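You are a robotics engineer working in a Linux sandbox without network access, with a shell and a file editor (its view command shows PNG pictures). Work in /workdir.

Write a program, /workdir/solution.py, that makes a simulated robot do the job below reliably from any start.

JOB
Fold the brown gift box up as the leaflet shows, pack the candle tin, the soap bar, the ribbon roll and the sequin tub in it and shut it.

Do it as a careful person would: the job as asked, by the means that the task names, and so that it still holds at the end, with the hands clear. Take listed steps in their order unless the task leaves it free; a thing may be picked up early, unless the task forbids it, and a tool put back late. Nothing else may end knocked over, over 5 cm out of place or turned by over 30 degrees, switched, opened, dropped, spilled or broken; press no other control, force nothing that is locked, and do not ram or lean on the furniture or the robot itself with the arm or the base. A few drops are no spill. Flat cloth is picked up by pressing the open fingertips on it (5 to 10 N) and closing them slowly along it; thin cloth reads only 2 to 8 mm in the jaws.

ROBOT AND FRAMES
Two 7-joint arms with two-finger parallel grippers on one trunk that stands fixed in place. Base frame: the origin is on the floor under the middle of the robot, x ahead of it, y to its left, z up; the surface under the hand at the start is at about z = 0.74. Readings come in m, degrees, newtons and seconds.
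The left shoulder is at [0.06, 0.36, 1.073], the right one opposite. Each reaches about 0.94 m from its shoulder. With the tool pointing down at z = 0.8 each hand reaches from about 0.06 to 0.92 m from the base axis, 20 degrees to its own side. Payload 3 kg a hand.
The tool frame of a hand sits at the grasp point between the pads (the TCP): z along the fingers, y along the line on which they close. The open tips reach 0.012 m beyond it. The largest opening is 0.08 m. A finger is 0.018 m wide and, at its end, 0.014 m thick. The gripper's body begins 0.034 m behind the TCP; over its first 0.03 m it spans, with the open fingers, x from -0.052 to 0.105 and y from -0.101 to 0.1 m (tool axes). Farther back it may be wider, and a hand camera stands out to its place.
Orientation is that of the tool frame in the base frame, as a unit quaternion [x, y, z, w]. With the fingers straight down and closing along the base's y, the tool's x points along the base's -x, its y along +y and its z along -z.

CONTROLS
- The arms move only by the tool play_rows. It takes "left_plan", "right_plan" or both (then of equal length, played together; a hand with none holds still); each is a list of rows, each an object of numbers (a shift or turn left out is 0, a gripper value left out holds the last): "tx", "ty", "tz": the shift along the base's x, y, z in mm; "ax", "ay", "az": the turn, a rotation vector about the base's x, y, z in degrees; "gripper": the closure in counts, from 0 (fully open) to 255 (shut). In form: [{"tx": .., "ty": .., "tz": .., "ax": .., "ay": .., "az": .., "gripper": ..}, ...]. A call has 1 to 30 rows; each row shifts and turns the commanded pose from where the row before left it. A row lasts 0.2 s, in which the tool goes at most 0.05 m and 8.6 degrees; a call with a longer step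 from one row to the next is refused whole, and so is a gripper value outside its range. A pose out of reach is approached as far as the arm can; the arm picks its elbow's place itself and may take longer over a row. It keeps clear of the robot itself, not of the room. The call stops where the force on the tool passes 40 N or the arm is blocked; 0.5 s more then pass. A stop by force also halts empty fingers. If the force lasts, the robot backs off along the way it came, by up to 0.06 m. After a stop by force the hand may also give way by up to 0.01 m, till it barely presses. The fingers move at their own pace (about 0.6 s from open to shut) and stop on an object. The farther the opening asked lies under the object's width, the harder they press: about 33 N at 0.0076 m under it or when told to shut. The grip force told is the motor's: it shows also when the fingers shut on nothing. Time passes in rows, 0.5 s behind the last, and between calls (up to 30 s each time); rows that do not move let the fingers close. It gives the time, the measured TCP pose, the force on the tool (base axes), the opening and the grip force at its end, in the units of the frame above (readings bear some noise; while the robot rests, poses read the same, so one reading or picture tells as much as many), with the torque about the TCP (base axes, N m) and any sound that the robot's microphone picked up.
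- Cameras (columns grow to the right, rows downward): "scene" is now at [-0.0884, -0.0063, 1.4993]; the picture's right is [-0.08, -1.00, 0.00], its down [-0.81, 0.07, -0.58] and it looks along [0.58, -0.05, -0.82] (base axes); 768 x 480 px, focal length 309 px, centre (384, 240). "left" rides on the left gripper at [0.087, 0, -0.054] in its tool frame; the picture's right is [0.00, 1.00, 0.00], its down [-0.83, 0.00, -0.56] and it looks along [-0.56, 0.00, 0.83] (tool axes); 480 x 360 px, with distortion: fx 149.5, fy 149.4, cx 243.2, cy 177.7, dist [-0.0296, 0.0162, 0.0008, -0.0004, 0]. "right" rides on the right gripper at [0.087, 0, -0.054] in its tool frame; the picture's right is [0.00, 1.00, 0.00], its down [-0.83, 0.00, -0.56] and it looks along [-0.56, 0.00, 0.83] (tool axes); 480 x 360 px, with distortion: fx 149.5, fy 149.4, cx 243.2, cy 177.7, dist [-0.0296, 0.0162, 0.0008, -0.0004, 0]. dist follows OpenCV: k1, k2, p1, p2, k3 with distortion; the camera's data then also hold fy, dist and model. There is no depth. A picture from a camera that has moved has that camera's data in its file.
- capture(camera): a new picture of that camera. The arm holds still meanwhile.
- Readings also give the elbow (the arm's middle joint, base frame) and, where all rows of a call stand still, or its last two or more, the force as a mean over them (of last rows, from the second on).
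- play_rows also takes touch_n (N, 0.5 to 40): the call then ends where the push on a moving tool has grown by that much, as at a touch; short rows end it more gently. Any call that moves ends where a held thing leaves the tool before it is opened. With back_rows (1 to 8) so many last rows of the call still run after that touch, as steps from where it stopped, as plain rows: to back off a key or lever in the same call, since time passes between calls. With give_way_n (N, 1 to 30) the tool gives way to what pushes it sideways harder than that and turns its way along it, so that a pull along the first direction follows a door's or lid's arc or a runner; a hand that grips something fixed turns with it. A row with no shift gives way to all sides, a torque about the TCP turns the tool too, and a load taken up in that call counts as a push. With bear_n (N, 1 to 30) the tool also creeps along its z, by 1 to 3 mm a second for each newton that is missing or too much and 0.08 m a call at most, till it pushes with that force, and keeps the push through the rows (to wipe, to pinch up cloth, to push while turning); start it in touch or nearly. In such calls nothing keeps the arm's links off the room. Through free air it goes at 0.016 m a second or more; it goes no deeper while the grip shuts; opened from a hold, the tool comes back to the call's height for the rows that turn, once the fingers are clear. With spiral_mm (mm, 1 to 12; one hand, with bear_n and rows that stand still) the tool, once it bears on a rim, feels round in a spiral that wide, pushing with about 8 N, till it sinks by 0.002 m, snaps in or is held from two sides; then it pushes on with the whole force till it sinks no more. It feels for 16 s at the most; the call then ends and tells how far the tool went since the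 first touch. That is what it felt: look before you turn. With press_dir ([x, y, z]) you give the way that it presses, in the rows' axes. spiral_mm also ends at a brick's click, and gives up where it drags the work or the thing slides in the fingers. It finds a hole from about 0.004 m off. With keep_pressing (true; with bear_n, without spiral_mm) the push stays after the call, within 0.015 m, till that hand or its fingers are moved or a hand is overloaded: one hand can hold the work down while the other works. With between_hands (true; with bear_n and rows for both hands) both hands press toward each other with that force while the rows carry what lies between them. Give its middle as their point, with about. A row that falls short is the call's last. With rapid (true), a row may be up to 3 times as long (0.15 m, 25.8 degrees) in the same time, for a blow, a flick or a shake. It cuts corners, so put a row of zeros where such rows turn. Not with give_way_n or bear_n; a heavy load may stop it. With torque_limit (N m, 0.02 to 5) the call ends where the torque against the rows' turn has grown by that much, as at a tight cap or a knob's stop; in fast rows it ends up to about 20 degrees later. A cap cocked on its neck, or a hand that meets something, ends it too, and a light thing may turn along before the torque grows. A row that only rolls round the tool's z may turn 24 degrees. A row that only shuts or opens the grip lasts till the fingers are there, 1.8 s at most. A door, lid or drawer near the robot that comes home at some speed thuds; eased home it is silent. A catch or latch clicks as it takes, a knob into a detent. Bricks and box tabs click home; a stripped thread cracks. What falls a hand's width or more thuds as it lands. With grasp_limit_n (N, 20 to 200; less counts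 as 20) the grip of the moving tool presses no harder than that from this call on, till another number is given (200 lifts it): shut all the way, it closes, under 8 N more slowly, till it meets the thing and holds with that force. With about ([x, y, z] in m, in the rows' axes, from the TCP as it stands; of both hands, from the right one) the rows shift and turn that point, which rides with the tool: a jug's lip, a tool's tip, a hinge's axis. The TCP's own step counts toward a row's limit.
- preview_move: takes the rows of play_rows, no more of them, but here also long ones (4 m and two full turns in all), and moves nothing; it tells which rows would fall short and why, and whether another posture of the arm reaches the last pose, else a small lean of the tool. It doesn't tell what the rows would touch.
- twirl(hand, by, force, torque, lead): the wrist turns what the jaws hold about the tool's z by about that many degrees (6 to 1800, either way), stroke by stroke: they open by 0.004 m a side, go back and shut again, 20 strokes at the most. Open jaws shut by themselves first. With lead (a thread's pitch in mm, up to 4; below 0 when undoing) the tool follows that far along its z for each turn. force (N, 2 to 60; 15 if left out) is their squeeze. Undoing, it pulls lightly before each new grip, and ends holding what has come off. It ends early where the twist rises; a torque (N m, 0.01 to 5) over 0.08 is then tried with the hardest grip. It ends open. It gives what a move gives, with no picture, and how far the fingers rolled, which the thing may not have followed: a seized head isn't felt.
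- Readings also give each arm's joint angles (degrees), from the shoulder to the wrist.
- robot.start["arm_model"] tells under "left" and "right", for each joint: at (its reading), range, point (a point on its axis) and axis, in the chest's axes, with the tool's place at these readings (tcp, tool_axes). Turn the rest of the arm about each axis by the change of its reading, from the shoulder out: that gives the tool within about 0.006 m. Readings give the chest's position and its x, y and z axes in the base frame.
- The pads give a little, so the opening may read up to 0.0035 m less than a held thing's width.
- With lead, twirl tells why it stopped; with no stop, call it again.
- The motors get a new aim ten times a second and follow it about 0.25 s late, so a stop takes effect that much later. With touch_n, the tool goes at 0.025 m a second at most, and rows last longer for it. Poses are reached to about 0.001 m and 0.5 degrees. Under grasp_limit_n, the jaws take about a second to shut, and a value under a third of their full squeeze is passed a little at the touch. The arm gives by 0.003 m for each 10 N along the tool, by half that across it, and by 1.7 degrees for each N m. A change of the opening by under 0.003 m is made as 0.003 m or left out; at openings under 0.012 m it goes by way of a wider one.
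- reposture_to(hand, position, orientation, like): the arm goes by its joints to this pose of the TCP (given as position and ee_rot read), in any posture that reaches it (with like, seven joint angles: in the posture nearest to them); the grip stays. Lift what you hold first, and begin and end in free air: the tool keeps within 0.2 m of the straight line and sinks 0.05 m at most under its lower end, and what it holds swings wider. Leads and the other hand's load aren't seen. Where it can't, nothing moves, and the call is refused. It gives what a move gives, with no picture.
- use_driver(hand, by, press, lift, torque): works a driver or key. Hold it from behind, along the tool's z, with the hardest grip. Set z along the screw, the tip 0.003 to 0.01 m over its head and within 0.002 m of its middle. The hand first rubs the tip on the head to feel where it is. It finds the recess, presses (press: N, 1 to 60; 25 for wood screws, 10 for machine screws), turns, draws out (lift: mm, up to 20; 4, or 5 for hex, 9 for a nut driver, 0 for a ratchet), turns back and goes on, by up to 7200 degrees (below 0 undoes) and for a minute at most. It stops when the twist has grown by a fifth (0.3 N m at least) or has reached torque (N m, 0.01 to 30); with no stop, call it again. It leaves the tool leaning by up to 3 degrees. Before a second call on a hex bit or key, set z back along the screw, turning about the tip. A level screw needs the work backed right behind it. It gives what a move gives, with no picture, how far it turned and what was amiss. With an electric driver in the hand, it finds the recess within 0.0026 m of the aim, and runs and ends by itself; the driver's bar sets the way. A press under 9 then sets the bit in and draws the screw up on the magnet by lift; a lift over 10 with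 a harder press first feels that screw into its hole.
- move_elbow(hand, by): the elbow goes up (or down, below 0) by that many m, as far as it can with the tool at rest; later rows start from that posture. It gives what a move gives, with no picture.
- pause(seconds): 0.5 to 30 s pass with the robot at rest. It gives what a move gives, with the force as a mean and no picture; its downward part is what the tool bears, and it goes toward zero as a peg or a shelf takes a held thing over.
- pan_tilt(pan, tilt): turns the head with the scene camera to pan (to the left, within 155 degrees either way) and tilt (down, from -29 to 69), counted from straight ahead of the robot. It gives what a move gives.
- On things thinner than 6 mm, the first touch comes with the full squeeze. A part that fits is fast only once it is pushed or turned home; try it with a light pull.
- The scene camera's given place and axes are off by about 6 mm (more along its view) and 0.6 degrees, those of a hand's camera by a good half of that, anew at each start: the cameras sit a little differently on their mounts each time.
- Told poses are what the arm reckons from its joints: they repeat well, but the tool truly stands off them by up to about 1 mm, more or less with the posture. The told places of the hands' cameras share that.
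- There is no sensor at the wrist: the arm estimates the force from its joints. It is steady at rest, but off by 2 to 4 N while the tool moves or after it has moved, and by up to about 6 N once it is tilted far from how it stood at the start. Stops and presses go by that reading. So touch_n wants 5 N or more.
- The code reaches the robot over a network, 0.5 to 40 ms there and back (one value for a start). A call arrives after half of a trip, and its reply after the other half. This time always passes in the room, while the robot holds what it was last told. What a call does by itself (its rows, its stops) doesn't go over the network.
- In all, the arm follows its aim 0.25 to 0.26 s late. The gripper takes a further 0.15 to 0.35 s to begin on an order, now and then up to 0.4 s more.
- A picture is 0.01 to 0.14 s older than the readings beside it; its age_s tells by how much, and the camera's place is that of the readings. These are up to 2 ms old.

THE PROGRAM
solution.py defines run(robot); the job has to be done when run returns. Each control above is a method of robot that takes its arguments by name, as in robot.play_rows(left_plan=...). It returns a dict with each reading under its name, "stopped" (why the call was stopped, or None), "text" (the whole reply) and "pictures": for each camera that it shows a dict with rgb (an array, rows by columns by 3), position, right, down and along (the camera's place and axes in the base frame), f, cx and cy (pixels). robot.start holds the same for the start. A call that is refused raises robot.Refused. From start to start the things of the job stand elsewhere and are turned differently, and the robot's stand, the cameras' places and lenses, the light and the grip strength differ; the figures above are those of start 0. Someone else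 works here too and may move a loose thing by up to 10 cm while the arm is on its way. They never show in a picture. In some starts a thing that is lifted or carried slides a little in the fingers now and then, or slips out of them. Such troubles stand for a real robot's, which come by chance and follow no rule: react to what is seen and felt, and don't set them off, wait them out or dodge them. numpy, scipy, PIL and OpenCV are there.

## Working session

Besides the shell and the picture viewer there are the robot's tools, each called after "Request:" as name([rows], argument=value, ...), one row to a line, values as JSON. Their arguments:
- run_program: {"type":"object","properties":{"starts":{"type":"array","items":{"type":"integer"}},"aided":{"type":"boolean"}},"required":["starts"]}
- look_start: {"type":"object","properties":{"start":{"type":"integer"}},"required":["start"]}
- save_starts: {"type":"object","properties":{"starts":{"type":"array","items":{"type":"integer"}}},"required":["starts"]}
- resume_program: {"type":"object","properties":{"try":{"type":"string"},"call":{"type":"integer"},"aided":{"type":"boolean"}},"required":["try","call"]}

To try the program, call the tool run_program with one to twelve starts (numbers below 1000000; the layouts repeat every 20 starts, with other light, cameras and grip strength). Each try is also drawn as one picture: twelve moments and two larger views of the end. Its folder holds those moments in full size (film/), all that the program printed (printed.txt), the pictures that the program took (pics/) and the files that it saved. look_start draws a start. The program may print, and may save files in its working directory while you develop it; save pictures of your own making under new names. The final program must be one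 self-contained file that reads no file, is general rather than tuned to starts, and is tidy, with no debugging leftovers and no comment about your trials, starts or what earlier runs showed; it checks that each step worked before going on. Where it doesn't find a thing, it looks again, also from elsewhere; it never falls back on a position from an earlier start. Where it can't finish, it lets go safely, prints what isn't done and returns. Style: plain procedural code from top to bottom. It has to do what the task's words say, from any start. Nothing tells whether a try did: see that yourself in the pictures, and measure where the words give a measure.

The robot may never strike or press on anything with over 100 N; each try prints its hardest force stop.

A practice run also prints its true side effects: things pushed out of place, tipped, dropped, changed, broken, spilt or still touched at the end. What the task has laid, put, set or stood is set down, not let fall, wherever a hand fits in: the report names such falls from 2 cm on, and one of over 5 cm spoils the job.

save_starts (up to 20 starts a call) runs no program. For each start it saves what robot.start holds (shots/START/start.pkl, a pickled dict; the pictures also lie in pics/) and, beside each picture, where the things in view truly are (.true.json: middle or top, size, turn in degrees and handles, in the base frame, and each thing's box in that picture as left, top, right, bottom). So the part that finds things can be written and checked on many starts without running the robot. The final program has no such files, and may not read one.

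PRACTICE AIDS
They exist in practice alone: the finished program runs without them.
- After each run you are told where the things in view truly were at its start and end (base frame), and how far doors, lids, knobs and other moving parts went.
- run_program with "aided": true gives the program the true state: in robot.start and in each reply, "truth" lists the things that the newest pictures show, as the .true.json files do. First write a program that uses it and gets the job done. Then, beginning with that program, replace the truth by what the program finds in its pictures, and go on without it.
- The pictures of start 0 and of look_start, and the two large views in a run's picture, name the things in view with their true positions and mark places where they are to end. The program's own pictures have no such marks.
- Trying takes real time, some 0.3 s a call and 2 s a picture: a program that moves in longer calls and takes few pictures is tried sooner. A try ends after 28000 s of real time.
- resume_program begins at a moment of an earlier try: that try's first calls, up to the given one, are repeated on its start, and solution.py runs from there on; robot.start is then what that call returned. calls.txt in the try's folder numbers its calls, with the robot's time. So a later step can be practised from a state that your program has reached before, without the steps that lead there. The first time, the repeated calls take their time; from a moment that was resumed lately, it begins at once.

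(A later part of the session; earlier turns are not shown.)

```bash
cd /workdir; wc dev/main.py; sed -n 1,420p dev/main.py
```

```text
 1040  6366 46464 dev/main.py
"""Fold the gift box up, pack it and shut it.

Lengths are in mm and angles in degrees. Box coordinates start under the middle of the box's floor,
with y toward the lid and x away from the robot. A stop is (place, axes, opening) of a hand.
"""
import contextlib
import itertools
import math
import re

import cv2
import numpy as np
from scipy.optimize import least_squares
from scipy.spatial import ConvexHull
from scipy.spatial.distance import cdist
from scipy.spatial.transform import Rotation

X, Y, Z = np.eye(3)
TABLE = 740.0
CARD = 2.8
ON_EDGE = 35.0
TIP = 12.0
FINGER = 14.0
BASES = {"left": np.array([60.0, 360.0, 0.0]), "right": np.array([60.0, -360.0, 0.0])}
OUTWARD = {"left": Y, "right": -Y}
OVERHEAD = 1e6 * Z

state = {}


class Trouble(Exception):
    """A step cannot be done."""


# Shapes

def unit(v):
    return np.asarray(v, float) / np.linalg.norm(v)


def sin(degrees):
    return np.sin(np.radians(degrees))


def cos(degrees):
    return np.cos(np.radians(degrees))


def prism(outline, top, foot=0):
    """The corners of an upright convex body, from one half of its outline."""
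    return np.array([(sx * x, y, z) for x, y in outline for sx in (1, -1) for z in (foot, top)], float)


def drum(radius, top, foot=0):
    return prism([(radius * sin(a), radius * cos(a)) for a in range(0, 181, 15)], top, foot)


def bar(length, width, top):
    return prism([(length / 2, -width / 2), (length / 2, width / 2)], top)


def wheel(radius, thickness, arc=180):
    """A drum that stands on its rim, as far as that arc to either side of its top."""
    return np.array([(sx * thickness / 2, radius * sin(a), radius * (1 + cos(a)))
                     for sx in (1, -1) for a in range(-arc, arc + 1, 15)])


def frame_of(pose):
    """Origin and axes for a pose (x, y, yaw); mirrored where x would else point toward the robot."""
    axes = Rotation.from_euler("z", pose[2], degrees=True).as_matrix()
    return np.array([pose[0], pose[1], TABLE]), axes * [np.sign(axes[0, 0]) or 1, 1, 1]


def placed(body, pose):
    origin, axes = frame_of(pose)
    return origin + np.asarray(body, float) @ axes.T


def rim_of(points):
    """Points 1 mm apart round the convex outline."""
    corners = cv2.convexHull(np.float32(points[:, :2]))[:, 0]
    return np.vstack([np.linspace(a, b, round(math.dist(a, b)), endpoint=False)
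                      for a, b in zip(corners, np.roll(corners, 1, 0))])


PANELS = {
    "floor": prism([(96.5, -91.5), (96.5, 144)], CARD),
    "sides": prism([(139, -149), (148.5, -131), (150, -88), (150, 87), (148.5, 129), (139, 147)], CARD),
    "front wall": prism([(91, -203.2), (94.5, -145), (94.5, -91.5)], CARD),
    "lid": prism([(93, 144), (93, 318.6)], CARD),
    "wings": prism([(92, 150), (109, 156), (123, 170), (137.7, 199), (137.7, 293), (92, 311.5)], CARD),
    "flap": prism([(88, 317), (76, 363.2)], CARD),
}
TRAY = prism([(97.3, -92), (97.3, 87)], 55)

# A tint is (log red/green, log blue/green), counted from the table's pink.
CARD_TINT = np.array([-0.01, -0.30])

# A colour is a tint, how far a pixel may be off it, and the widest print or label that may lie across it.
SILVER = (-0.20, -0.04), 0.11, 9
VIOLET = (0.02, 0.40), 0.17, 9
GREEN = (-0.50, -0.26), 0.25, 45
RED = (0.35, 0.16), 0.24, 9
YELLOW = (-0.03, -1.05), 0.42, 9

# How an item shows, lying flat or fallen on edge: a colour, the part that has it, and the width across y.
ITEMS = {
    "candle tin": [(SILVER, drum(27, 26, 25), 54), (VIOLET, drum(20, 26, 25), 54), (SILVER, wheel(27, 26, 60), 54)],
    "soap bar": [(GREEN, bar(70, 44, 24), 44), (GREEN, bar(24, 70, 44), 70), (GREEN, bar(24, 44, 70), 44)],
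    "ribbon roll": [(RED, drum(22, 20), 44), (RED, wheel(22, 20), 44)],
    "sequin tub": [(YELLOW, drum(22, 25), 44), (YELLOW, wheel(22, 25), 44)],
}


# Moving

def measured(hand):
    reading = state["reading"]
    return np.array(reading[hand + "_position"]) * 1000, Rotation.from_quat(reading[hand + "_ee_rot"]).as_matrix()


def opening(hand):
    return 1000 * state["reading"][hand + "_gripper_width"]


def in_reach(hand, stop):
    """The stop, leaned just enough if the wrist would else come too near the shoulder or too far from it."""
    place, axes, gap = stop
    away = unit((place - BASES[hand]) * [1, 1, 0])
    for lean in sorted(np.arange(-25, 25, 0.5), key=abs):
        leaned = Rotation.from_rotvec(np.cross(Z, away) * lean, degrees=True).as_matrix() @ axes
        fingers = leaned[:, 2]
        wrist = place - 207 * fingers - 88 * unit(away - fingers * (away @ fingers))
        if 240 < math.dist(wrist, BASES[hand] + 1073 * Z) < 707:
            return place, leaned, gap
    return stop


def rows_for(hand, stops, speed):
    """Stops one row apart; a wide turn of the wrist goes by way of the middle of its range."""
    place, axes, _ = state["aim"][hand]
    rows = []
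    for new_place, new_axes, gap in stops:
        legs = [(new_place, new_axes)]
        if np.trace(axes.T @ new_axes) < -0.5:
            legs.insert(0, ((place + new_place) / 2, np.column_stack([-X, Y, -Z])))
        for end_place, end_axes in legs:
            spin = Rotation.from_matrix(end_axes @ axes.T).as_rotvec(degrees=True)
            count = math.ceil(max(1, math.dist(end_place, place) / (0.2 * speed), np.linalg.norm(spin) / 8) - 1e-6)
            for part in np.arange(1, count + 1) / count:
                turned = Rotation.from_rotvec(spin * part, degrees=True).as_matrix() @ axes
                rows.append((place + (end_place - place) * part, turned, gap))
            place, axes = end_place, end_axes
    return rows


def aim_as_measured(hands):
    for hand in hands:
        state["aim"][hand] = (*measured(hand), state["aim"][hand][2])


def plan_for(hand, rows):
    """The steps from the hand's aim through the rows, which become its aim."""
    plan = []
    for place, axes, gap in rows:
        old_place, old_axes, _ = state["aim"][hand]
        spin = Rotation.from_matrix(axes @ old_axes.T).as_rotvec(degrees=True)
        step = dict(zip(("tx", "ty", "tz", "ax", "ay", "az"), np.round([*(place - old_place), *spin], 4).tolist()))
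        plan.append(dict(step, gripper=int(round(255 * (1 - min(gap, 80) / 80)))))
        state["aim"][hand] = (place, axes, gap)
    return plan


def move_both(robot, ways, speed=200, **options):
    """Lead each hand through its stops; tells whether all of them were reached.

    A force that only just reaches the limit, or comes as the jaws shut, counts as a jolt:
    the idle hand takes its place again and the move goes on.
    """
    aims = {hand: rows_for(hand, [in_reach(hand, row) for row in rows_for(hand, stops, speed)], speed)
            for hand, stops in ways.items()}
    count = max(len(rows) for rows in aims.values())
    aims = {hand: rows + rows[-1:] * (count - len(rows)) for hand, rows in aims.items()}
    idle = {hand: state["aim"][hand] for hand in BASES if hand not in ways}
    done = 0
    while done < count:
        plans = {hand + "_plan": plan_for(hand, rows[done:done + 30]) for hand, rows in aims.items()}
        reading = state["reading"] = robot.play_rows(**plans, **options)
        state["clicks"] += reading["text"].count("click")
        overload = re.search(r"stopped in row (\d+).* passed its limit at (\d+) N", reading["text"])
        if overload:
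            aim_as_measured(BASES)
            state["jolts"] += 1
            if (int(overload[2]) > 40 and count > 1) or state["jolts"] > 3:
                raise Trouble("a hand met something")
            for hand, stop in idle.items():
                move(robot, hand, [stop], speed=25)
            done += int(overload[1]) - 1
        elif reading["stopped"] or "out of reach" in reading["text"]:
            aim_as_measured(ways)
            return False
        else:
            done += 30
    return True


def move(robot, hand, stops, speed=200, **options):
    return move_both(robot, {hand: stops}, speed, **options)


def set_jaws(robot, hand, gap, **options):
    move(robot, hand, [(*state["aim"][hand][:2], gap)], **options)
    return opening(hand)


def at(point, camera, gap, fingers=-Z, across=0.0, side=X, ahead=0.0, pose=None):
    """The stop that puts a spot of the fingertips' end on a point of the box (or of another pose).

    The spot lies across from the jaws' middle toward side, and ahead of it toward the camera.
    """
    origin, frame = frame_of(state["box"] if pose is None else pose)
    z = unit(fingers)
    x = unit(camera - z * (camera @ z))
    y = np.cross(z, x)
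    y = y if y @ side > 0 else -y
    place = origin + frame @ (np.asarray(point, float) - TIP * z - across * y - ahead * x)
    x, z = frame @ x, frame @ z
    return place, np.column_stack([x, np.cross(z, x), z]), gap


def above(hand, spot, height, roll, gap=80):
    """An upright stop over a spot of the table, the camera rolled outward from the robot's side."""
    return at((spot[0], spot[1], height), -X * cos(roll) + OUTWARD[hand] * sin(roll), gap, pose=(0, 0, 0))


def raised(stop, height):
    place, axes, gap = stop
    return np.array([place[0], place[1], max(place[2], TABLE + height)]), axes, gap


def shifted(stop, by):
    return stop[0] + by, stop[1], stop[2]


def leaning(toward, degrees):
    """The fingers' direction when the wrist leans toward a level direction."""
    return -Z * cos(degrees) - toward * sin(degrees)


def pressed(hand, stop, sink):
    """The aim that presses straight down; the arm, as it gives, would else slide away from its base."""
    back = BASES[hand] - stop[0] * [1, 1, 0]
    return shifted(stop, sink * (0.38 * unit(back) - Z))


def over_to(hand, stop, height=90):
    """The way up, across and, once the jaws have had their time, down to a stop."""
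    aim = state["aim"][hand]
    return [raised(aim, height), *[raised(stop, height)] * (1 if aim[2] == stop[2] else 7), stop]


def rise(robot, hand, height):
    move(robot, hand, [raised(state["aim"][hand], height)])


def higher_first():
    return sorted(BASES, key=lambda hand: -state["aim"][hand][0][2])


def hold(robot, hand, stop, sink, height):
    move(robot, hand, over_to(hand, shifted(stop, 8 * Z), height))
    move(robot, hand, [shifted(stop, Z), pressed(hand, stop, sink)], speed=12)


def set_elbow(robot, hand):
    """Bring the elbow, which wanders over many moves, a little outward, where the wrists have room side by side."""
    place, axes, gap = state["aim"][hand]
    heading = math.degrees(math.atan2((BASES[hand] - place) @ OUTWARD[hand], place[0] - BASES[hand][0]))
    state["reading"] = robot.reposture_to(
        hand=hand, position=(place / 1000).tolist(), orientation=Rotation.from_matrix(axes).as_quat().tolist(),
        like=[heading - 20, 10, 20, 140, -20, 35, -70])
    state["aim"][hand] = (*measured(hand), gap)


# Seeing

def capture(robot, camera):
    """A picture with each pixel's tint; the table's pink and the card are its commonest pair of colours."""
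    picture = dict(robot.capture(camera=camera)["pictures"][camera], camera=camera)
    rgb = cv2.GaussianBlur(picture["rgb"].astype(np.float32) + 1, (0, 0), 0.6)
    tint = np.log(rgb[..., [0, 2]] / rgb[..., [1]])
    if camera not in state["pink"]:
        counts = cv2.GaussianBlur(np.histogram2d(*tint.reshape(-1, 2).T, 200, [(-1, 1)] * 2)[0], (0, 0), 1.5)
        pairs = counts * np.roll(counts, np.rint(-100 * CARD_TINT).astype(int), (0, 1))
        state["pink"][camera] = np.array(np.unravel_index(pairs.argmax(), pairs.shape)) / 100 - 0.995
    picture["tint"] = (tint - state["pink"][camera]).astype(np.float32)
    picture["tint"][rgb.max(axis=2) < 35] = np.nan
    return picture


def lens(picture):
    """The camera's place and axes, corrected for the way it sits on its mount."""
    mount = state["mount"].get(picture["camera"], np.zeros(6))
    axes = np.column_stack([picture["right"], picture["down"], picture["along"]])
    return (1000 * np.array(picture["position"]) + axes @ mount[:3],
            axes @ Rotation.from_rotvec(mount[3:], degrees=True).as_matrix())


def grid(middle, half, step):
    steps = np.arange(-(half // step), half // step + 1) * step
    return np.stack(np.meshgrid(middle[0] + steps, middle[1] + steps, [TABLE], indexing="ij"), axis=-1)[:, :, 0]


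def tints_at(picture, points):
    eye, axes = lens(picture)
    x, y, depth = np.moveaxis((points - eye) @ axes, -1, 0)
    x, y = (np.clip(v / np.maximum(depth, 1e-3), -5, 5) for v in (x, y))
    k1, k2, p1, p2, k3 = picture.get("dist", [0] * 5)
    r2 = x * x + y * y
    bulge = 1 + r2 * (k1 + r2 * (k2 + r2 * k3))
    column = picture["cx"] - 0.5 + picture["f"] * (x * bulge + 2 * p1 * x * y + p2 * (r2 + 2 * x * x))
    row = picture["cy"] - 0.5 + picture.get("fy", picture["f"]) * (y * bulge + p1 * (r2 + 2 * y * y) + 2 * p2 * x * y)
    row[r2 > 4.5] = -9
    return cv2.remap(picture["tint"], np.float32(column), np.float32(row), cv2.INTER_LINEAR, borderValue=(np.nan, np.nan))


def like(tints, tint, within):
    return np.uint8(np.linalg.norm(tints - tint, axis=-1) < within)


def beside(mask, solid, reach):
    return cv2.dilate(cv2.erode(mask, np.ones((solid, solid))), np.ones((reach, reach)))


def outside(points, eye, pose, bodies):
    """How far points of the table lie outside the outline of the bodies, as seen from the eye."""
    gaps = []
    for body in bodies:
        rays = placed(body, pose) - eye
        sides = ConvexHull(eye[:2] + rays[:, :2] * (TABLE - eye[2]) / rays[:, 2:]).equations
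        gaps.append((points[..., :2] @ sides[:, :2].T + sides[:, 2]).max(axis=-1))
    return np.min(gaps, axis=0)


def card_edges(picture, pose):
    """Rays, in the camera's axes, to where card meets table."""
    points = grid(pose, 420, 1)
    tints = tints_at(picture, points)
    border = cv2.morphologyEx(np.uint8(tints[..., 1] < CARD_TINT[1] / 3), cv2.MORPH_GRADIENT, np.ones((3, 3)))
    border &= beside(like(tints, 0, 0.11), 5, 15) & beside(like(tints, CARD_TINT, 0.16), 5, 15)
    eye, axes = lens(picture)
    return (points[(border > 0) & (points[..., 0] > state["edge"] + 8)][::3] - eye) @ axes


def edge_misses(picture, rays, pose):
    eye, axes = lens(picture)
    rays = rays @ axes.T
    return outside(eye + rays * (TABLE - eye[2]) / rays[:, 2:], eye, pose, state["bodies"].values())


def search_box(pictures, middle, half, yaws):
    """The rough pose at which the box covers the most card next to the table, and the least table."""
    step, size = 4, 420
    points, patch = grid(middle, half + size, step), grid(middle, size, step)
    views = []
    for picture in pictures:
        tints = tints_at(picture, points)
        table = like(tints, 0, 0.11)
        views.append((lens(picture)[0], np.float32(like(tints, CARD_TINT, 0.13) & beside(table, 3, 9)) - table))
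    found = []
    for yaw in yaws:
        score = 0
        for eye, view in views:
            covered = outside(patch, eye, (*middle[:2], yaw), state["bodies"].values()) < 0
            score += cv2.matchTemplate(view, np.float32(covered), cv2.TM_CCORR)
        found.append((score.max(), *grid(middle, half, step).reshape(-1, 3)[score.argmax(), :2], yaw))
    return np.array(max(found)[1:])


def fit_box(pictures, pose, cameras=()):
    """Fit the pose, and the mounts of the cameras named, to the card's edges; also counts the points that fit."""
    edges = [(picture, card_edges(picture, pose)) for picture in pictures]

    def misses(values):
        state["mount"].update(zip(cameras, values[3:].reshape(-1, 6)))
        seen = [edge_misses(picture, rays, values[:3]) * 250 / np.linalg.norm(rays, axis=1) for picture, rays in edges]
        return np.concatenate([*seen, (values[:3] - pose) / 20, values[3:] / 10])

    values = np.concatenate([pose, np.zeros(6 * len(cameras))])
    for within in (14, 6, 3):
        edges = [(picture, rays[abs(edge_misses(picture, rays, values[:3])) < within]) for picture, rays in edges]
        values = least_squares(misses, values, loss="cauchy", f_scale=within / 4, xtol=1e-5).x
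    return values[:3], np.sum(abs(misses(values)) < 1.5)


def track_box(pictures, reach=120):
    """The box's pose, found anew within reach of where it was; None if it explains too little of the card seen."""
    old = state["box"]
    near, near_count = fit_box(pictures, old)
    far, far_count = fit_box(pictures, search_box(pictures, old, reach, old[2] + np.arange(-30, 31, 3)))
    seen = sum(len(card_edges(picture, old)) for picture in pictures)
    if max(near_count, far_count) < max(100, seen * (0.35 if "sides" in state["bodies"] else 0.2)):
        return None
    return far if far_count > 1.4 * near_count else near


def off_by(points, pose):
    """How far these points of the box lie, at the most, from where this other pose puts them."""
    return np.linalg.norm(placed(points, state["box"]) - placed(points, pose), axis=-1).max()


def card_share(picture, points):
    """The share of these points of the box in whose direction the picture shows card, lit or in deep shade."""
    tints = tints_at(picture, placed([points], state["box"]))
    return like(np.nan_to_num(tints - CARD_TINT), (0.05, -0.09), 0.23).mean()


def patches_of(picture, tint, within, label):
    """The rims of the item-sized patches of a colour, as the camera casts them on the table."""
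    eye = lens(picture)[0]
```

```bash
cd /workdir; sed -n 420,1040p dev/main.py
```

```text
    eye = lens(picture)[0]
    points = grid(eye, 1.6 * (eye[2] - TABLE) + 40, 1)
    mask = beside(like(tints_at(picture, points), tint, within), 3, 3)
    count, numbers = cv2.connectedComponents(cv2.dilate(mask, np.ones((label, label))))
    points, numbers = points[mask > 0], numbers[mask > 0]
    return [rim_of(points[numbers == n]) for n in range(1, count) if 600 < np.sum(numbers == n) < 12000]


def lies_free(picture, rim):
    """Whether only table, card or violet lies round a patch, which tells the tin from other grey things."""
    ring = np.insert(1.4 * rim - 0.4 * rim.mean(axis=0), 2, TABLE, axis=1)
    return rim[:, 0].mean() > state["edge"] and np.mean(abs(tints_at(picture, ring[None])[..., 0]) < 0.11) > 0.9


def spot_item(pictures, name):
    """Note x, y, yaw, width and height by the patch that fits the item best; tells whether one fits."""
    found = [(np.inf,)]
    for picture, (colour, body, width) in itertools.product(pictures, ITEMS[name]):
        eye, top = lens(picture)[0], body[:, 2].max()
        doubt = 0.1 * (top > ON_EDGE) + 0.5 * (colour is SILVER)
        rims = [rim for rim in patches_of(picture, *colour) if colour is not SILVER or lies_free(picture, rim)]
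        for rim, turn in itertools.product(rims, (0, 90)):
            middle, _, yaw = cv2.minAreaRect(np.float32(rim))
            guess = [*(middle + (eye[:2] - middle) * body[:, 2].mean() / (eye[2] - TABLE)), yaw + turn, 0]
            fit = least_squares(lambda v: outside(rim, eye, v, [body]) - v[3], guess, max_nfev=20)
            found.append((fit.fun.std() + abs(fit.x[3]) / 4 + doubt, *fit.x[:3], width, top))
    misfit, *pose = min(found)
    if misfit < 5:
        state["items"][name] = np.array(pose)
    return misfit < 5


def table_edge(pictures):
    """How far ahead the table begins: the line before the box on which the pictures turn pink most often."""
    points = grid((state["box"][0] - 450, 0), 450, 2)
    steps = 0
    for picture in pictures:
        off_pink = np.linalg.norm(tints_at(picture, points), axis=-1)
        steps += np.sum((off_pink[:-4] > 0.16) & (off_pink[4:] < 0.11), axis=1)
    return points[2 + np.convolve(steps, np.ones(3), "same").argmax(), 0, 0]


def map_table(pictures):
    """Note the table's spots with room round them, and those of the leaflet behind the box."""
    points = grid((650, 0), 750, 3)
    table = np.any([beside(like(tints_at(picture, points), 0, 0.13), 3, 3) for picture in pictures], axis=0)
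    table |= outside(points, OVERHEAD, state["box"], PANELS.values()) < 0
    table = cv2.morphologyEx(np.uint8(table & (points[..., 0] > state["edge"])), cv2.MORPH_CLOSE, np.ones((41, 41)))
    spots = points[::3, ::3, :2]
    state["roomy"] = spots[cv2.erode(table, np.ones((41, 41)))[::3, ::3] > 0]
    state["tall"] = spots[(table[::3, ::3] == 0) & (spots[..., 0] > state["edge"] + 300) & (abs(spots[..., 1]) < 550)]


def look_down(robot, middle, spread, height=275, roll=0):
    """Pictures from both hands, held to the left and right of a spot."""
    middle = np.clip([middle[0], middle[1], 0], (400, -150, 0), (720, 150, 0))
    move_both(robot, {hand: over_to(hand, above(hand, middle + spread * out, height, roll), height)
                      for hand, out in OUTWARD.items()})
    return [capture(robot, hand) for hand in BASES]


def survey(robot):
    """Find the flat box, learn from it how the hands' cameras sit, and find the table and the items."""
    yaws = range(-90, 270, 4)
    pose = search_box([capture(robot, "scene")], (550, 0), 400, yaws)
    high = look_down(robot, placed((-30, 80, 0), pose), 270 - 30 * state["tries"])
    scene = capture(robot, "scene")
    pose, count = fit_box(high[:1], search_box([*high, scene], (550, 0), 400, yaws))
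    if count < 250:
        return False
    middle = placed((0, 80, 0), pose)
    low = look_down(robot, middle, 160, 140, -60) + look_down(robot, middle, 130, 130, 90)
    state["box"], count = fit_box(high + low, pose, list(BASES))
    state["hands"] = ("right", "left") if cos(pose[2]) > 0 else ("left", "right")
    state["edge"] = table_edge(high + low)
    map_table([*high, scene])
    for name in ITEMS:
        spot_item(high, name)
    return count > 2600


def search_item(robot, name):
    for ahead, spread in ((110, 300), (180, 450), (150, 150), (260, 320)):
        if spot_item(look_down(robot, (state["edge"] + ahead, 0), spread), name):
            return
    raise Trouble(f"the {name} is not to be seen")


def stand_by(robot):
    """Look at the box from over both of its ends; gives the hand at its front and the one at its lid."""
    front, back = state["hands"]
    stops = {front: at((0, -170, 130), -Y, 80), back: at((20, 300, 150), Y, 80)}
    for hand in higher_first():
        aim = state["aim"][hand]
        move(robot, hand, [raised(aim, 110), (stops[hand][0] + 70 * OUTWARD[hand], aim[1], 80)], grasp_limit_n=200)
    move_both(robot, {hand: [stop] for hand, stop in stops.items()})
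    for hand in BASES:
        set_elbow(robot, hand)
    pose = track_box([capture(robot, hand) for hand in BASES])
    if pose is None:
        pose = track_box(look_down(robot, state["box"], 270 - 30 * state["tries"]), 300)
    if pose is None:
        raise Trouble("the box is not to be seen")
    state["box"] = pose
    return front, back


def hold_box(robot, hand, *spot, force=27, height=90, **details):
    """Press on a spot of the box, given as for at(), and make sure that the box has stayed in place."""
    stop = at(*spot, **details)
    hold(robot, hand, stop, force / 3, height)
    missing = force - state["reading"][hand + "_force"][2]
    move(robot, hand, [pressed(hand, stop, force / 3 + min(missing / 2.5, 6))], speed=25)
    pose = track_box([capture(robot, other) for other in BASES if other != hand])
    if pose is not None and off_by(TRAY, pose) > 25:
        raise Trouble("the box has moved")


# Carrying the items

def in_box(name):
    return outside(state["items"][name], OVERHEAD, state["box"], [TRAY]) < 0


def room_for(name, stop):
    """The room that a hand at this stop has from the other things, as far as it matters."""
    place, axes, gap = stop
    low = [rim_of(placed(ITEMS[other][0][1], pose)) for other, pose in state["items"].items() if other != name]
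    if "tray" in state["bodies"]:
        low += [rim_of(placed(body, state["box"])) for body in (TRAY, PANELS["lid"])]
    fingers = place + np.outer((-1, 1), axes[:, 1]) * (gap + FINGER) / 2
    body = place + np.array([(105, 0), (-52, 0), (25, 102), (25, -102), (-25, 102), (-25, -102)]) @ axes[:, :2].T
    return min(cdist(fingers[:, :2], np.vstack(low)).min() - 14, cdist(body[:, :2], state["tall"]).min(initial=12))


def is_under(robot, hand, name):
    """Find the item anew, from elsewhere if need be; tells whether it lies under the hand."""
    if not spot_item([capture(robot, hand)], name):
        search_item(robot, name)
        return False
    return math.dist(state["items"][name][:2], state["aim"][hand][0][:2]) < 15


def grip(robot, hand, name):
    """Settle over the item by the hand's camera and take it; tells whether it is in the jaws."""
    def dip(stop):
        return max(abs(stop[1][2, 1]) * (stop[2] / 2 + FINGER) - 4, 0)

    def over_item(by):
        *spot, yaw, width, top = state["items"][name]
        is_round = name != "soap bar" and top < ON_EDGE
        rolls = (90, 60, 120, 30, 0, -30) if is_round else [(45 - OUTWARD[hand][1] * yaw) % 180 - 45]
        height = max(top + by, 8.5) + CARD * in_box(name)
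        stops = [in_reach(hand, above(hand, spot, height, roll, width + 18)) for roll in rolls]
        best = max(stops, key=lambda stop: room_for(name, stop) - dip(stop))
        return shifted(best, dip(best) * Z)

    for _ in range(5):
        move(robot, hand, over_to(hand, (*over_item(110)[:2], 80), 130))
        if is_under(robot, hand, name):
            pose, way = state["items"][name], [over_item(by) for by in (60, 8, -34)]
            if move(robot, hand, way[:2], speed=120) and is_under(robot, hand, name):
                # The steeper look counts: from low down, an item on edge can pass for a flat one.
                state["items"][name] = pose
                return move(robot, hand, way[1:], touch_n=8) and abs(set_jaws(robot, hand, 0, grasp_limit_n=20) - pose[3]) < 6
        if hand != hand_for(name):
            break
    return False


def set_down(robot, hand, stop):
    move(robot, hand, [shifted(stop, 14 * Z)], speed=100)
    move(robot, hand, [stop], speed=10, touch_n=6)
    set_jaws(robot, hand, opening(hand) + 8)
    rise(robot, hand, 90)


def carry(robot, hand, name, goal, height):
    """Bring the item to the goal stop, with the TCP that high on the way; tells whether it is seen there.

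    An item that has fallen on edge is instead put on a free spot, so far aslant that it lies down.
    """
    if grip(robot, hand, name):
        top, out = state["items"][name][4], OUTWARD[hand]
        if top > ON_EDGE:
            goal, height = at((*free_spot(name), (top - 22) * sin(45)), out, 0, leaning(-out, 45), pose=(0, 0, 0)), 110
        lifted = raised(state["aim"][hand], height)
        drawn_back = shifted(lifted, min(0, state["edge"] + 260 - lifted[0][0]) * X)
        if move(robot, hand, [lifted, drawn_back, raised(goal, height)], speed=150) and opening(hand) > 15:
            set_down(robot, hand, goal)
            set_jaws(robot, hand, 80)
            state["items"][name][:2] = goal[0][:2]
            return is_under(robot, hand, name) and top < ON_EDGE
        state["items"][name][:2] = measured(hand)[0][:2]
    let_go(robot, hand)
    return False


def let_go(robot, hand):
    """Put down what the hand may still hold, open it and lift it clear."""
    place, axes, gap = state["aim"][hand]
    laden = gap == 0 and set_jaws(robot, hand, 0) > 30
    if laden:
        move(robot, hand, [(np.array([place[0], place[1], TABLE + 20]), axes, 0)], touch_n=6)
    set_jaws(robot, hand, opening(hand) + (10 if laden else 40), grasp_limit_n=200)
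    rise(robot, hand, 130)


def hand_for(name):
    """The nearer hand; in the box the farther one, whose camera has no wall in its way."""
    return "left" if (state["items"][name][1] > state["box"][1]) != in_box(name) else "right"


def work_pose():
    """Square to the table, well clear of the leaflet, with the near flaps past the table's edge."""
    x = state["edge"] + np.interp(state["edge"], (240, 340, 450, 540), (120, 112, 112, 101))
    lid_side = np.sign(cos(state["box"][2]))
    return np.array([x, lid_side * np.interp(x, (400, 640), (0, -62)), 90 - 90 * lid_side])


def clear_of_work(spots):
    """How far spots lie outside what the box and the hands sweep."""
    start, goal = state["box"], work_pose()
    along = (spots[:, 1] - goal[1]) * cos(goal[2])
    swept = [outside(spots, OVERHEAD, pose, PANELS.values()) - 55 for pose in np.linspace(start, goal, 6)]
    return np.min([np.maximum(along - 510, -350 - along), *swept], axis=0)


def free_spot(name):
    """The spot nearest to the item that is out of the way, in easy reach and clear of the other things."""
    hand, spots = hand_for(name), state["roomy"]
    reach = cdist(spots, [BASES[hand][:2]])[:, 0]
    apart = cdist(spots, [pose[:2] for other, pose in state["items"].items() if other != name]).min(axis=1)
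    spots = spots[(clear_of_work(spots) > 12) & (apart > 100) & (reach > 330) & (reach < 740) & (spots @ OUTWARD[hand][:2] > 0)]
    spots = spots[cdist(spots, state["tall"]).min(axis=1, initial=999) > 130]
    if not len(spots):
        raise Trouble(f"there is no room for the {name}")
    return spots[cdist(spots, [state["items"][name][:2]]).argmin()]


def put_aside(robot, name):
    for other in ITEMS:
        if other not in state["items"]:
            search_item(robot, other)
    if clear_of_work(state["items"][name][None, :2])[0] > 0:
        return True
    hand = hand_for(name)
    return carry(robot, hand, name, above(hand, free_spot(name), 8, 90, 0), 56)


def pack(robot, name):
    front, _ = stand_by(robot)
    hand = hand_for(name)
    rows = (-30, 38) if hand == front else (38, -30)
    slot = next((x, y) for y in rows for x in (34, -38) if (x, y) not in state["slots"])
    goal = at((*slot, CARD + 8.3), -Y if hand == front else Y, 0)
    done = carry(robot, hand, name, goal, 92) and stand_by(robot) and in_box(name)
    if done:
        state["slots"].append(slot)
    return done


# Folding

def slide_box(robot):
    """Stand by, with the box slid to the work pose under one fingertip of each hand; it lags a little at each go."""
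    spots = [(50, -20, CARD), (50, 250, CARD)] if "sides" in state["bodies"] else [(0, 32, CARD), (0, 300, CARD)]
    for _ in range(4):
        hands = stand_by(robot)
        start, goal = state["box"], work_pose()
        if np.all(abs(start - goal + 4 * X) < (9, 12, 1.8)):
            return hands
        for hand, spot in zip(hands, spots):
            hold(robot, hand, at(spot, -X, 0), sink=3, height=80)
        poses = np.linspace(start, goal, int(math.dist(start[:2], goal[:2]) / 6 + abs(start[2] - goal[2])) + 2)
        # Halfway, the box is in view however far it has come along.
        state["box"] = (start + goal) / 2
        move_both(robot, {hand: [pressed(hand, at(spot, -X, 0, pose=pose), 3) for pose in poses]
                          for hand, spot in zip(hands, spots)})
    raise Trouble("the box does not slide")


def lift_edge(robot, hand, arc, out, first, overhangs=False):
    """Push a fingertip against the cut edge of a flap and raise it by friction; gives how far off the edge lay.

    On the table, a short lift to the arc's stop number first leaves the edge high enough for a sure one.
    """
    out = frame_of(state["box"])[1] @ out
    start = arc[0]
    move(robot, hand, over_to(hand, shifted(start, 8 * out + 6 * Z)))
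    move(robot, hand, [shifted(start, 8 * out - (9 if overhangs else 2.5) * Z)], speed=12)
    level = ((measured(hand)[0] - start[0])[2] - 0.6) * Z
    depth = 3.3 if overhangs else 5
    for count in (first, len(arc))[overhangs:]:
        asked = -3
        for _ in range(5):
            move(robot, hand, [shifted(start, level + asked * out)], speed=25)
            found = (measured(hand)[0] - start[0]) @ out
            if found - asked > 0.7 * depth:
                break
            asked = max(found - 1.1 * depth, -20)
        pushes = np.interp(range(len(arc)), (first, len(arc)), (depth, 2))
        way = [shifted(stop, level + (found - push) * out) for stop, push in zip(arc[:count], pushes)]
        move(robot, hand, way + way[-1:] * 3)
        if count < len(arc):
            clear = shifted(start, level + (found + 5) * out)
            move(robot, hand, way[:1:-1] + [raised(clear, way[2][0][2] - TABLE), shifted(clear, 3 * Z)], speed=50)
            move(robot, hand, [shifted(clear, -Z)], speed=10)
    return np.clip(found + 1, -5, 5) * out


def pinch(robot, hand, point, camera, lean=0):
    """Close the jaws lightly where a flap should stand, which also sets it upright; tells whether it is there."""
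    move(robot, hand, over_to(hand, at(point, camera, 56, leaning(camera, lean)), 80))
    found = set_jaws(robot, hand, 0, grasp_limit_n=20)
    set_jaws(robot, hand, 40, grasp_limit_n=200)
    rise(robot, hand, 80)
    return 1.5 < found < 6


def crease(robot, hand, hinge, out, length, camera, final, lean=0, overhangs=False):
    """Lift a flat flap by its edge and bend it over, so far that it springs back to upright."""
    hinge = np.array([*hinge, 0.0])

    def corner(reach, height, angle):
        fingers = leaning(camera, np.interp(angle, (10, 90), (lean / 3, lean))) + np.interp(angle, (20, 90), (0.03, -0.15)) * out
        return at(hinge + reach * out + height * Z, camera, 0, fingers, -FINGER, out, 9)

    def stands():
        return pinch(robot, hand, hinge - 10 * camera + (length - 16) * Z, camera, lean)

    offset = 0
    if state["tries"] and stands():
        move(robot, hand, over_to(hand, corner(36, length - 12, 75)))
    else:
        offset = lift_edge(robot, hand, [corner(length * cos(a), length * sin(a), a) for a in range(0, 61, 4)], out, 7, overhangs)
    way = [corner(length * cos(a) + CARD / 2, length * sin(a) - 10, a) for a in (75, 90)]
    way += [corner((length - 10) * cos(a) + CARD / 2 * sin(a), (length - 10) * sin(a) + CARD / 2 * (1 - cos(a)), a)
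            for a in np.linspace(105, final, 4)]
    way = [shifted(stop, offset) for stop in way]
    move(robot, hand, way + way[-1:] * 30, speed=50)
    bent = (measured(hand)[0] - way[-1][0])[2] < 7
    move(robot, hand, way[-2:-5:-1] + [corner(8, length - 10, 105), corner(8, 68, 105)], speed=80)
    upright, pose = stands(), state["box"]
    stand_by(robot)
    return bent and upright and off_by(hinge, pose) < 7


def fold_side(robot, sx):
    front, back = slide_box(robot)
    hold_box(robot, back, (-sx * 25, 70, CARD), -X, 80)
    state["bodies"].pop("sides", None)
    return crease(robot, front, (sx * 96.5, -78), sx * X, 53.5, -Y, 166, 10, sx < 0)


def turn_ear(robot, hand, sx):
    """Turn a front ear between the jaws; a push would tip the loose side in and jam the ear on the card below."""
    fingers = leaning(sx * X, 7)

    def on_ear(angle, gap):
        ray = Rotation.from_rotvec(sx * angle * fingers, degrees=True).apply(-Y)
        return at((sx * 96.5, -88, CARD / 2) - 32 * fingers + 34 * ray, ray, gap, fingers)

    move(robot, hand, over_to(hand, on_ear(-25, 56)))
    if 1.5 < set_jaws(robot, hand, 0, grasp_limit_n=20) < 6:
        move(robot, hand, [on_ear(angle, 0) for angle in [*range(-20, 101, 6), *[100] * 15, 90, 80, 70, 60]])
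    set_jaws(robot, hand, 30, grasp_limit_n=200)


def push_ear(robot, hand, sx, sy, first, final):
    """Push an ear round, so far that it springs back to square."""
    hinge = np.array([sx * 100, sy * 88.0, 36.0])
    out, along = sx * X, sy * Y

    def push(angle):
        ray = along * cos(angle) - out * sin(angle)
        normal = out * cos(angle) + along * sin(angle)
        return at(hinge + 42 * ray + normal * (CARD / 2 + FINGER * abs(normal[0]) + 9 * abs(normal[1])), along, 0)

    move(robot, hand, over_to(hand, push(first)))
    move(robot, hand, [push(a) for a in np.linspace(first, final, 14)] + [push(final)] * 15, speed=60)
    move(robot, hand, [push(120), push(100), push(70), raised(push(70), 90)], speed=100)


def fold_front_ears(robot):
    front, back = slide_box(robot)
    hold_box(robot, back, (0, 145, CARD), -X, 80)
    for sx in (1, -1):
        turn_ear(robot, front, sx)
        push_ear(robot, front, sx, -1, 15, 158)
    sides = [pinch(robot, front, (sx * 96, -55, 38), -Y) for sx in (-1, 1)]
    return all(sides + [pinch(robot, front, (sx * 62, -89.7, 38), -X) for sx in (1, -1)])


def roll_front_wall(robot):
    """Raise the front wall, roll its inner half over the ears and press the tabs home.

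    The inner half is curled before the wall is upright, since a wall pushed past upright levers the ears into its way.
    """
    def face(wall, curl, reach):
        angles = np.array([wall, wall + curl / 2, wall + curl, wall + curl - 90])
        lengths = np.array([53.1, 7.1, reach, CARD / 2])
        return np.array([0, -91.8 - lengths @ cos(angles), CARD / 2 + lengths @ sin(angles)])

    def push(wall, curl, reach, lean):
        return at(face(wall, curl, reach), -X, 56, leaning(-Y, lean), 28 + FINGER, Y)

    def squeeze(x, wall, curl, reach, lean, slack=0):
        point = face(wall, curl, reach) + x * X
        gap = ((point[1] + 93.2) * sin(wall) + point[2] * cos(wall)) / sin(wall + lean) + slack
        return at(point, -X, gap, leaning(-Y, lean), gap / 2, Y)

    front, back = slide_box(robot)
    hold_box(robot, back, (-56, 105, CARD), -X, 80)
    state["bodies"].pop("front wall", None)
    arc = [push(a, a, 51, -2) for a in np.linspace(0, 19, 12)]
    arc += [push(*stage) for stage in np.linspace((19, 19, 51, -2), (30, 32, 51, -8), 9)[1:]]
    lift_edge(robot, front, arc, -Y, 12)
    for stage in ((30, 42, 50, -20), (30, 60, 47, -22), (33, 82, 45, -22), (40, 102, 43, -12), (53, 102, 43, 2)):
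        move(robot, front, [push(*stage)], speed=50)
    for stage in ((65, 98, 31, 20, 17), (73, 96, 30, 36, 17), (87, 84, 28, 32)):
        move(robot, front, [squeeze(0, *stage)] * 3, speed=30)
    for stage in ((87, 84, 28, 32), (87, 98, 28, 27), (86, 110, 29, 24), (86, 120, 31, 20), (86, 130, 34, 15),
                  (87, 140, 38, 10), (87, 148, 42, 5), (88, 155, 46, 0)):
        move(robot, front, [squeeze(32, *stage)] * 3, speed=30)
    if not any(seat_tabs(robot, front) for _ in range(4)):
        return False
    state["bodies"]["tray"] = TRAY
    return True


def seat_tabs(robot, hand):
    """Squeeze the doubled wall, rising so that its tabs ride over the floor; tells whether both click home.

    They meet their slots only while the wall is squeezed. The palm presses them in.
    """
    def press(y, sink, gap):
        move(robot, hand, [pressed(hand, at((32, y, 10), -X, gap), sink)] * 5, speed=10)

    move(robot, hand, [at((32, -94.5 + gap / 2, 22 - gap / 3), -X, gap) for gap in np.repeat((28, 24, 20, 16, 12), 2)], speed=30)
    if 7 < set_jaws(robot, hand, 0, grasp_limit_n=20) < 12:
        for stage in ((-91, -7, 13), (-91, 1, 13), (-88.5, 1, 0), (-88.5, 8, 0)):
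            press(*stage)
        press(-88.5, 8 + np.clip((27 - state["reading"][hand + "_force"][2]) / 2.2, 0, 8), 0)
        press(-88.5, 9, 18)
    move(robot, hand, [at((32, -86, 20), -X, 32)] * 4, speed=30, grasp_limit_n=200)
    return state["clicks"] >= 2


def fold_back_ears(robot):
    front, back = slide_box(robot)
    hold_box(robot, front, (0, -88.3, 56), -Y, 70, leaning(-Y, 8), ahead=5, force=16)
    for sx in (1, -1):
        push_ear(robot, back, sx, 1, -65, 155)
    return all([pinch(robot, back, (sx * 58, 87.5, 36), -X) for sx in (-1, 1)])


# The back wall and the lid

# The way of the hand behind the lid: back wall, lid, distance from the lid's crease, lean, roll, opening.
LID_WAY = np.array([(5, 0, 162, 45, 0, 0), (20, 2, 159, 55, 0, 0), (45, 10, 156, 55, 0, 0), (62, 14, 152, 45, 0, 0),
                    (90, 18, 135, 35, 90, 0), (90, 45, 95, 35, 90, 80), (90, 58, 62, 35, 90, 80), (90, 64, 64, 40, 90, 80)])


def lid_point(x, wall, lid, along, inward):
    angles = np.array([wall, wall + lid, wall + lid + 90])
    lengths = np.array([53, along, inward])
    return np.array([x, 91.4 + lengths @ cos(angles), CARD / 2 + lengths @ sin(angles)])


def lid_push(wall, lid, along, lean, roll, gap):
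    point = lid_point(0, wall, lid, along, -CARD / 2 - 8 * abs(sin(wall + lid + lean)))
    return at(point, -Y * cos(roll) - X * sin(roll), gap, leaning(Y, lean), (gap + FINGER) / 2 * sin(roll), -Y)


def swing_lid(robot, hand, last, farther=0):
    """Push the lid from behind up to that stage of LID_WAY, so much farther from its crease; gives the way taken."""
    columns = (LID_WAY + [0, 0, farther, 0, 0, 0]).T
    way = [lid_push(*(np.interp(stage, range(len(LID_WAY)), column) for column in columns))
           for stage in np.linspace(0, last, 6 * last + 1)]
    behind = shifted(way[0], (70 - farther) * frame_of(state["box"])[1] @ Y)
    move(robot, hand, over_to(hand, behind, 200), grasp_limit_n=200)
    move(robot, hand, way[:1] * 3 + way, speed=100)
    return [behind, *way]


def straddle(lid, behind=0):
    """One finger on the lid and the other behind the back wall."""
    return lid_push(90, lid, (87 * cos(104 - lid) - behind - 1) / sin(lid), 104 - lid, 90, 80)


def hold_wall(robot, hand, spot, gap):
    """Hold a wall down from a hand that leans out of the lid's way."""
    hold_box(robot, hand, spot, Y, gap, leaning(-Y, 60), ahead=-9, force=14, height=110)


def open_lid(robot, hand):
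    """Press the lid back onto the table, where its flaps can be creased and the tray is open to the hands."""
    way = [at(lid_point(0, wall, 0, 52 - wall / 10, CARD / 2 + 3), -X, 0, leaning(-Y, 0.6 * wall)) for wall in range(70, -1, -10)]
    move(robot, hand, over_to(hand, way[0], 260))
    move(robot, hand, way + way[-1:] * 12 + way[:-5:-1], speed=80)
    state["bodies"].update({name: PANELS[name] for name in ("floor", "lid", "wings", "flap")})


def raise_back_wall(robot):
    """Tip the tray over the back crease, which lifts the lid enough for a hand under it, and push the wall upright."""
    def on_front_wall(tilt, gap):
        return at(91.4 * Y + Rotation.from_rotvec(-tilt * X, degrees=True).apply((0, -180, 34)), -X, gap, leaning(Y, tilt))

    front, back = slide_box(robot)
    move(robot, back, [shifted(state["aim"][back], 100 * OUTWARD[back])])
    move(robot, front, over_to(front, on_front_wall(0, 40)))
    if not 6 < set_jaws(robot, front, 0, grasp_limit_n=20) < 12:
        return False
    state["bodies"] = {"tray": TRAY}
    move(robot, front, [on_front_wall(tilt, 0) for tilt in [*range(5, 50, 5), *[50] * 15, *range(45, -1, -5)]], speed=100)
    set_jaws(robot, front, 40, grasp_limit_n=200)
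    stand_by(robot)
    hold_wall(robot, front, (96.5 if state["box"][0] < 520 else -96.5, -52, 52.5), 0)
    way = swing_lid(robot, back, 4, farther=45)
    upright = card_share(capture(robot, front), [lid_point(x, 90, 18, 45, 0) for x in range(-80, 81, 10)]) > 0.8
    move(robot, back, way[-1:] * 5 + way[::-1], speed=100)
    open_lid(robot, back)
    return upright


def fold_near_wing(robot):
    front, back = slide_box(robot)
    hold_box(robot, back, (22, 294, CARD), Y, 80, leaning(Y, 30), ahead=9)
    return crease(robot, front, (-92, 198), -X, 45, -Y, 164, 10, True)


def fold_far_wing(robot):
    front, back = slide_box(robot)
    hold_box(robot, front, (0, 194, CARD), -X, 80, leaning(Y, 3), 54, Y)
    state["bodies"].pop("wings", None)
    return crease(robot, back, (92, 288), X, 45, Y, 164, 20)


def fold_flap(robot):
    front, back = slide_box(robot)
    hold_box(robot, front, (0, 194, CARD), -X, 80, leaning(Y, 3), 54, Y)
    state["bodies"].pop("flap", None)
    return crease(robot, back, (56, 317.2), Y, 45.5, -X, 135)


def lid_is_shut(robot):
    """From the front, the lid's round label lies level over the box; from behind, no card stands over the front wall."""
    front, back = (capture(robot, hand) for hand in stand_by(robot))
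    bare = card_share(front, [(x, y, 56) for x in (-20, 0, 20) for y in range(-30, 41, 10)])
    ajar = card_share(back, [(x, -80, 66) for x in range(-60, 61, 10)])
    return bare < 0.1 and ajar < 0.3


def shut_lid(robot):
    """Swing the lid over, bend its flap in behind the front wall with the other hand, and lay it home."""
    def tuck(*spots):
        move(robot, front, [at((0, y, z), Y, 70, leaning(-Y, 60), ahead=-9) for y, z in spots], speed=35)

    front, back = stand_by(robot)
    hold_wall(robot, front, (0, -91.5, 55), 70)
    state["bodies"] = {"tray": TRAY}
    swing_lid(robot, back, 7)
    move(robot, back, [straddle(64)], speed=30)
    tuck((-90, 59), (-130, 62), (-130, 76))
    move(robot, back, [straddle(72)], speed=60)
    tuck((-112, 72), (-99, 63), (-86, 60))
    move(robot, back, [straddle(lid) for lid in np.arange(72.5, 78.1, 0.5)])
    tuck((-110, 62))
    move(robot, back, [straddle(lid) for lid in range(79, 94)] + [straddle(93)] * 15)
    move(robot, back, [straddle(88, 5), straddle(80, 5)], speed=40)
    move(robot, back, [raised(straddle(80, 15), 170)])
    return lid_is_shut(robot)


# The job

STEPS = [
    ("find the box", survey),
    *((f"make room by the {name}", put_aside, name) for name in ITEMS),
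    ("slide the box square", slide_box),
    ("fold the far side up", fold_side, 1),
    ("fold the near side up", fold_side, -1),
    ("fold the front ears in", fold_front_ears),
    ("fold the front wall up and roll it over", roll_front_wall),
    ("fold the back ears in", fold_back_ears),
    ("fold the back wall up", raise_back_wall),
    ("fold the near wing in", fold_near_wing),
    ("fold the far wing in", fold_far_wing),
    ("fold the flap in", fold_flap),
    *((f"pack the {name}", pack, name) for name in ITEMS),
    ("shut the lid", shut_lid),
]


def attempt(robot, step, *details):
    """Do a step, up to five times, till its check passes; gives None, or else why it failed."""
    for tries in range(5):
        state.update(tries=tries, jolts=0)
        try:
            if step(robot, *details):
                return None
            reason = "its check failed"
        except (Trouble, robot.Refused) as trouble:
            reason = str(trouble)
        for hand in higher_first():
            aim_as_measured(BASES)
            with contextlib.suppress(Trouble, robot.Refused):
                let_go(robot, hand)
    return reason


def run(robot):
    state.update(reading=robot.start, clicks=0, edge=0, pink={}, mount={}, items={}, slots=[], bodies=dict(PANELS))
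    state["aim"] = {hand: (*measured(hand), opening(hand)) for hand in BASES}
    for number, (words, *step) in enumerate(STEPS):
        reason = attempt(robot, *step)
        if reason:
            print(f"Could not {words}: {reason}. Not done:", "; ".join(rest[0] for rest in STEPS[number:]))
            return
    print("The box is folded, packed and shut.")
```

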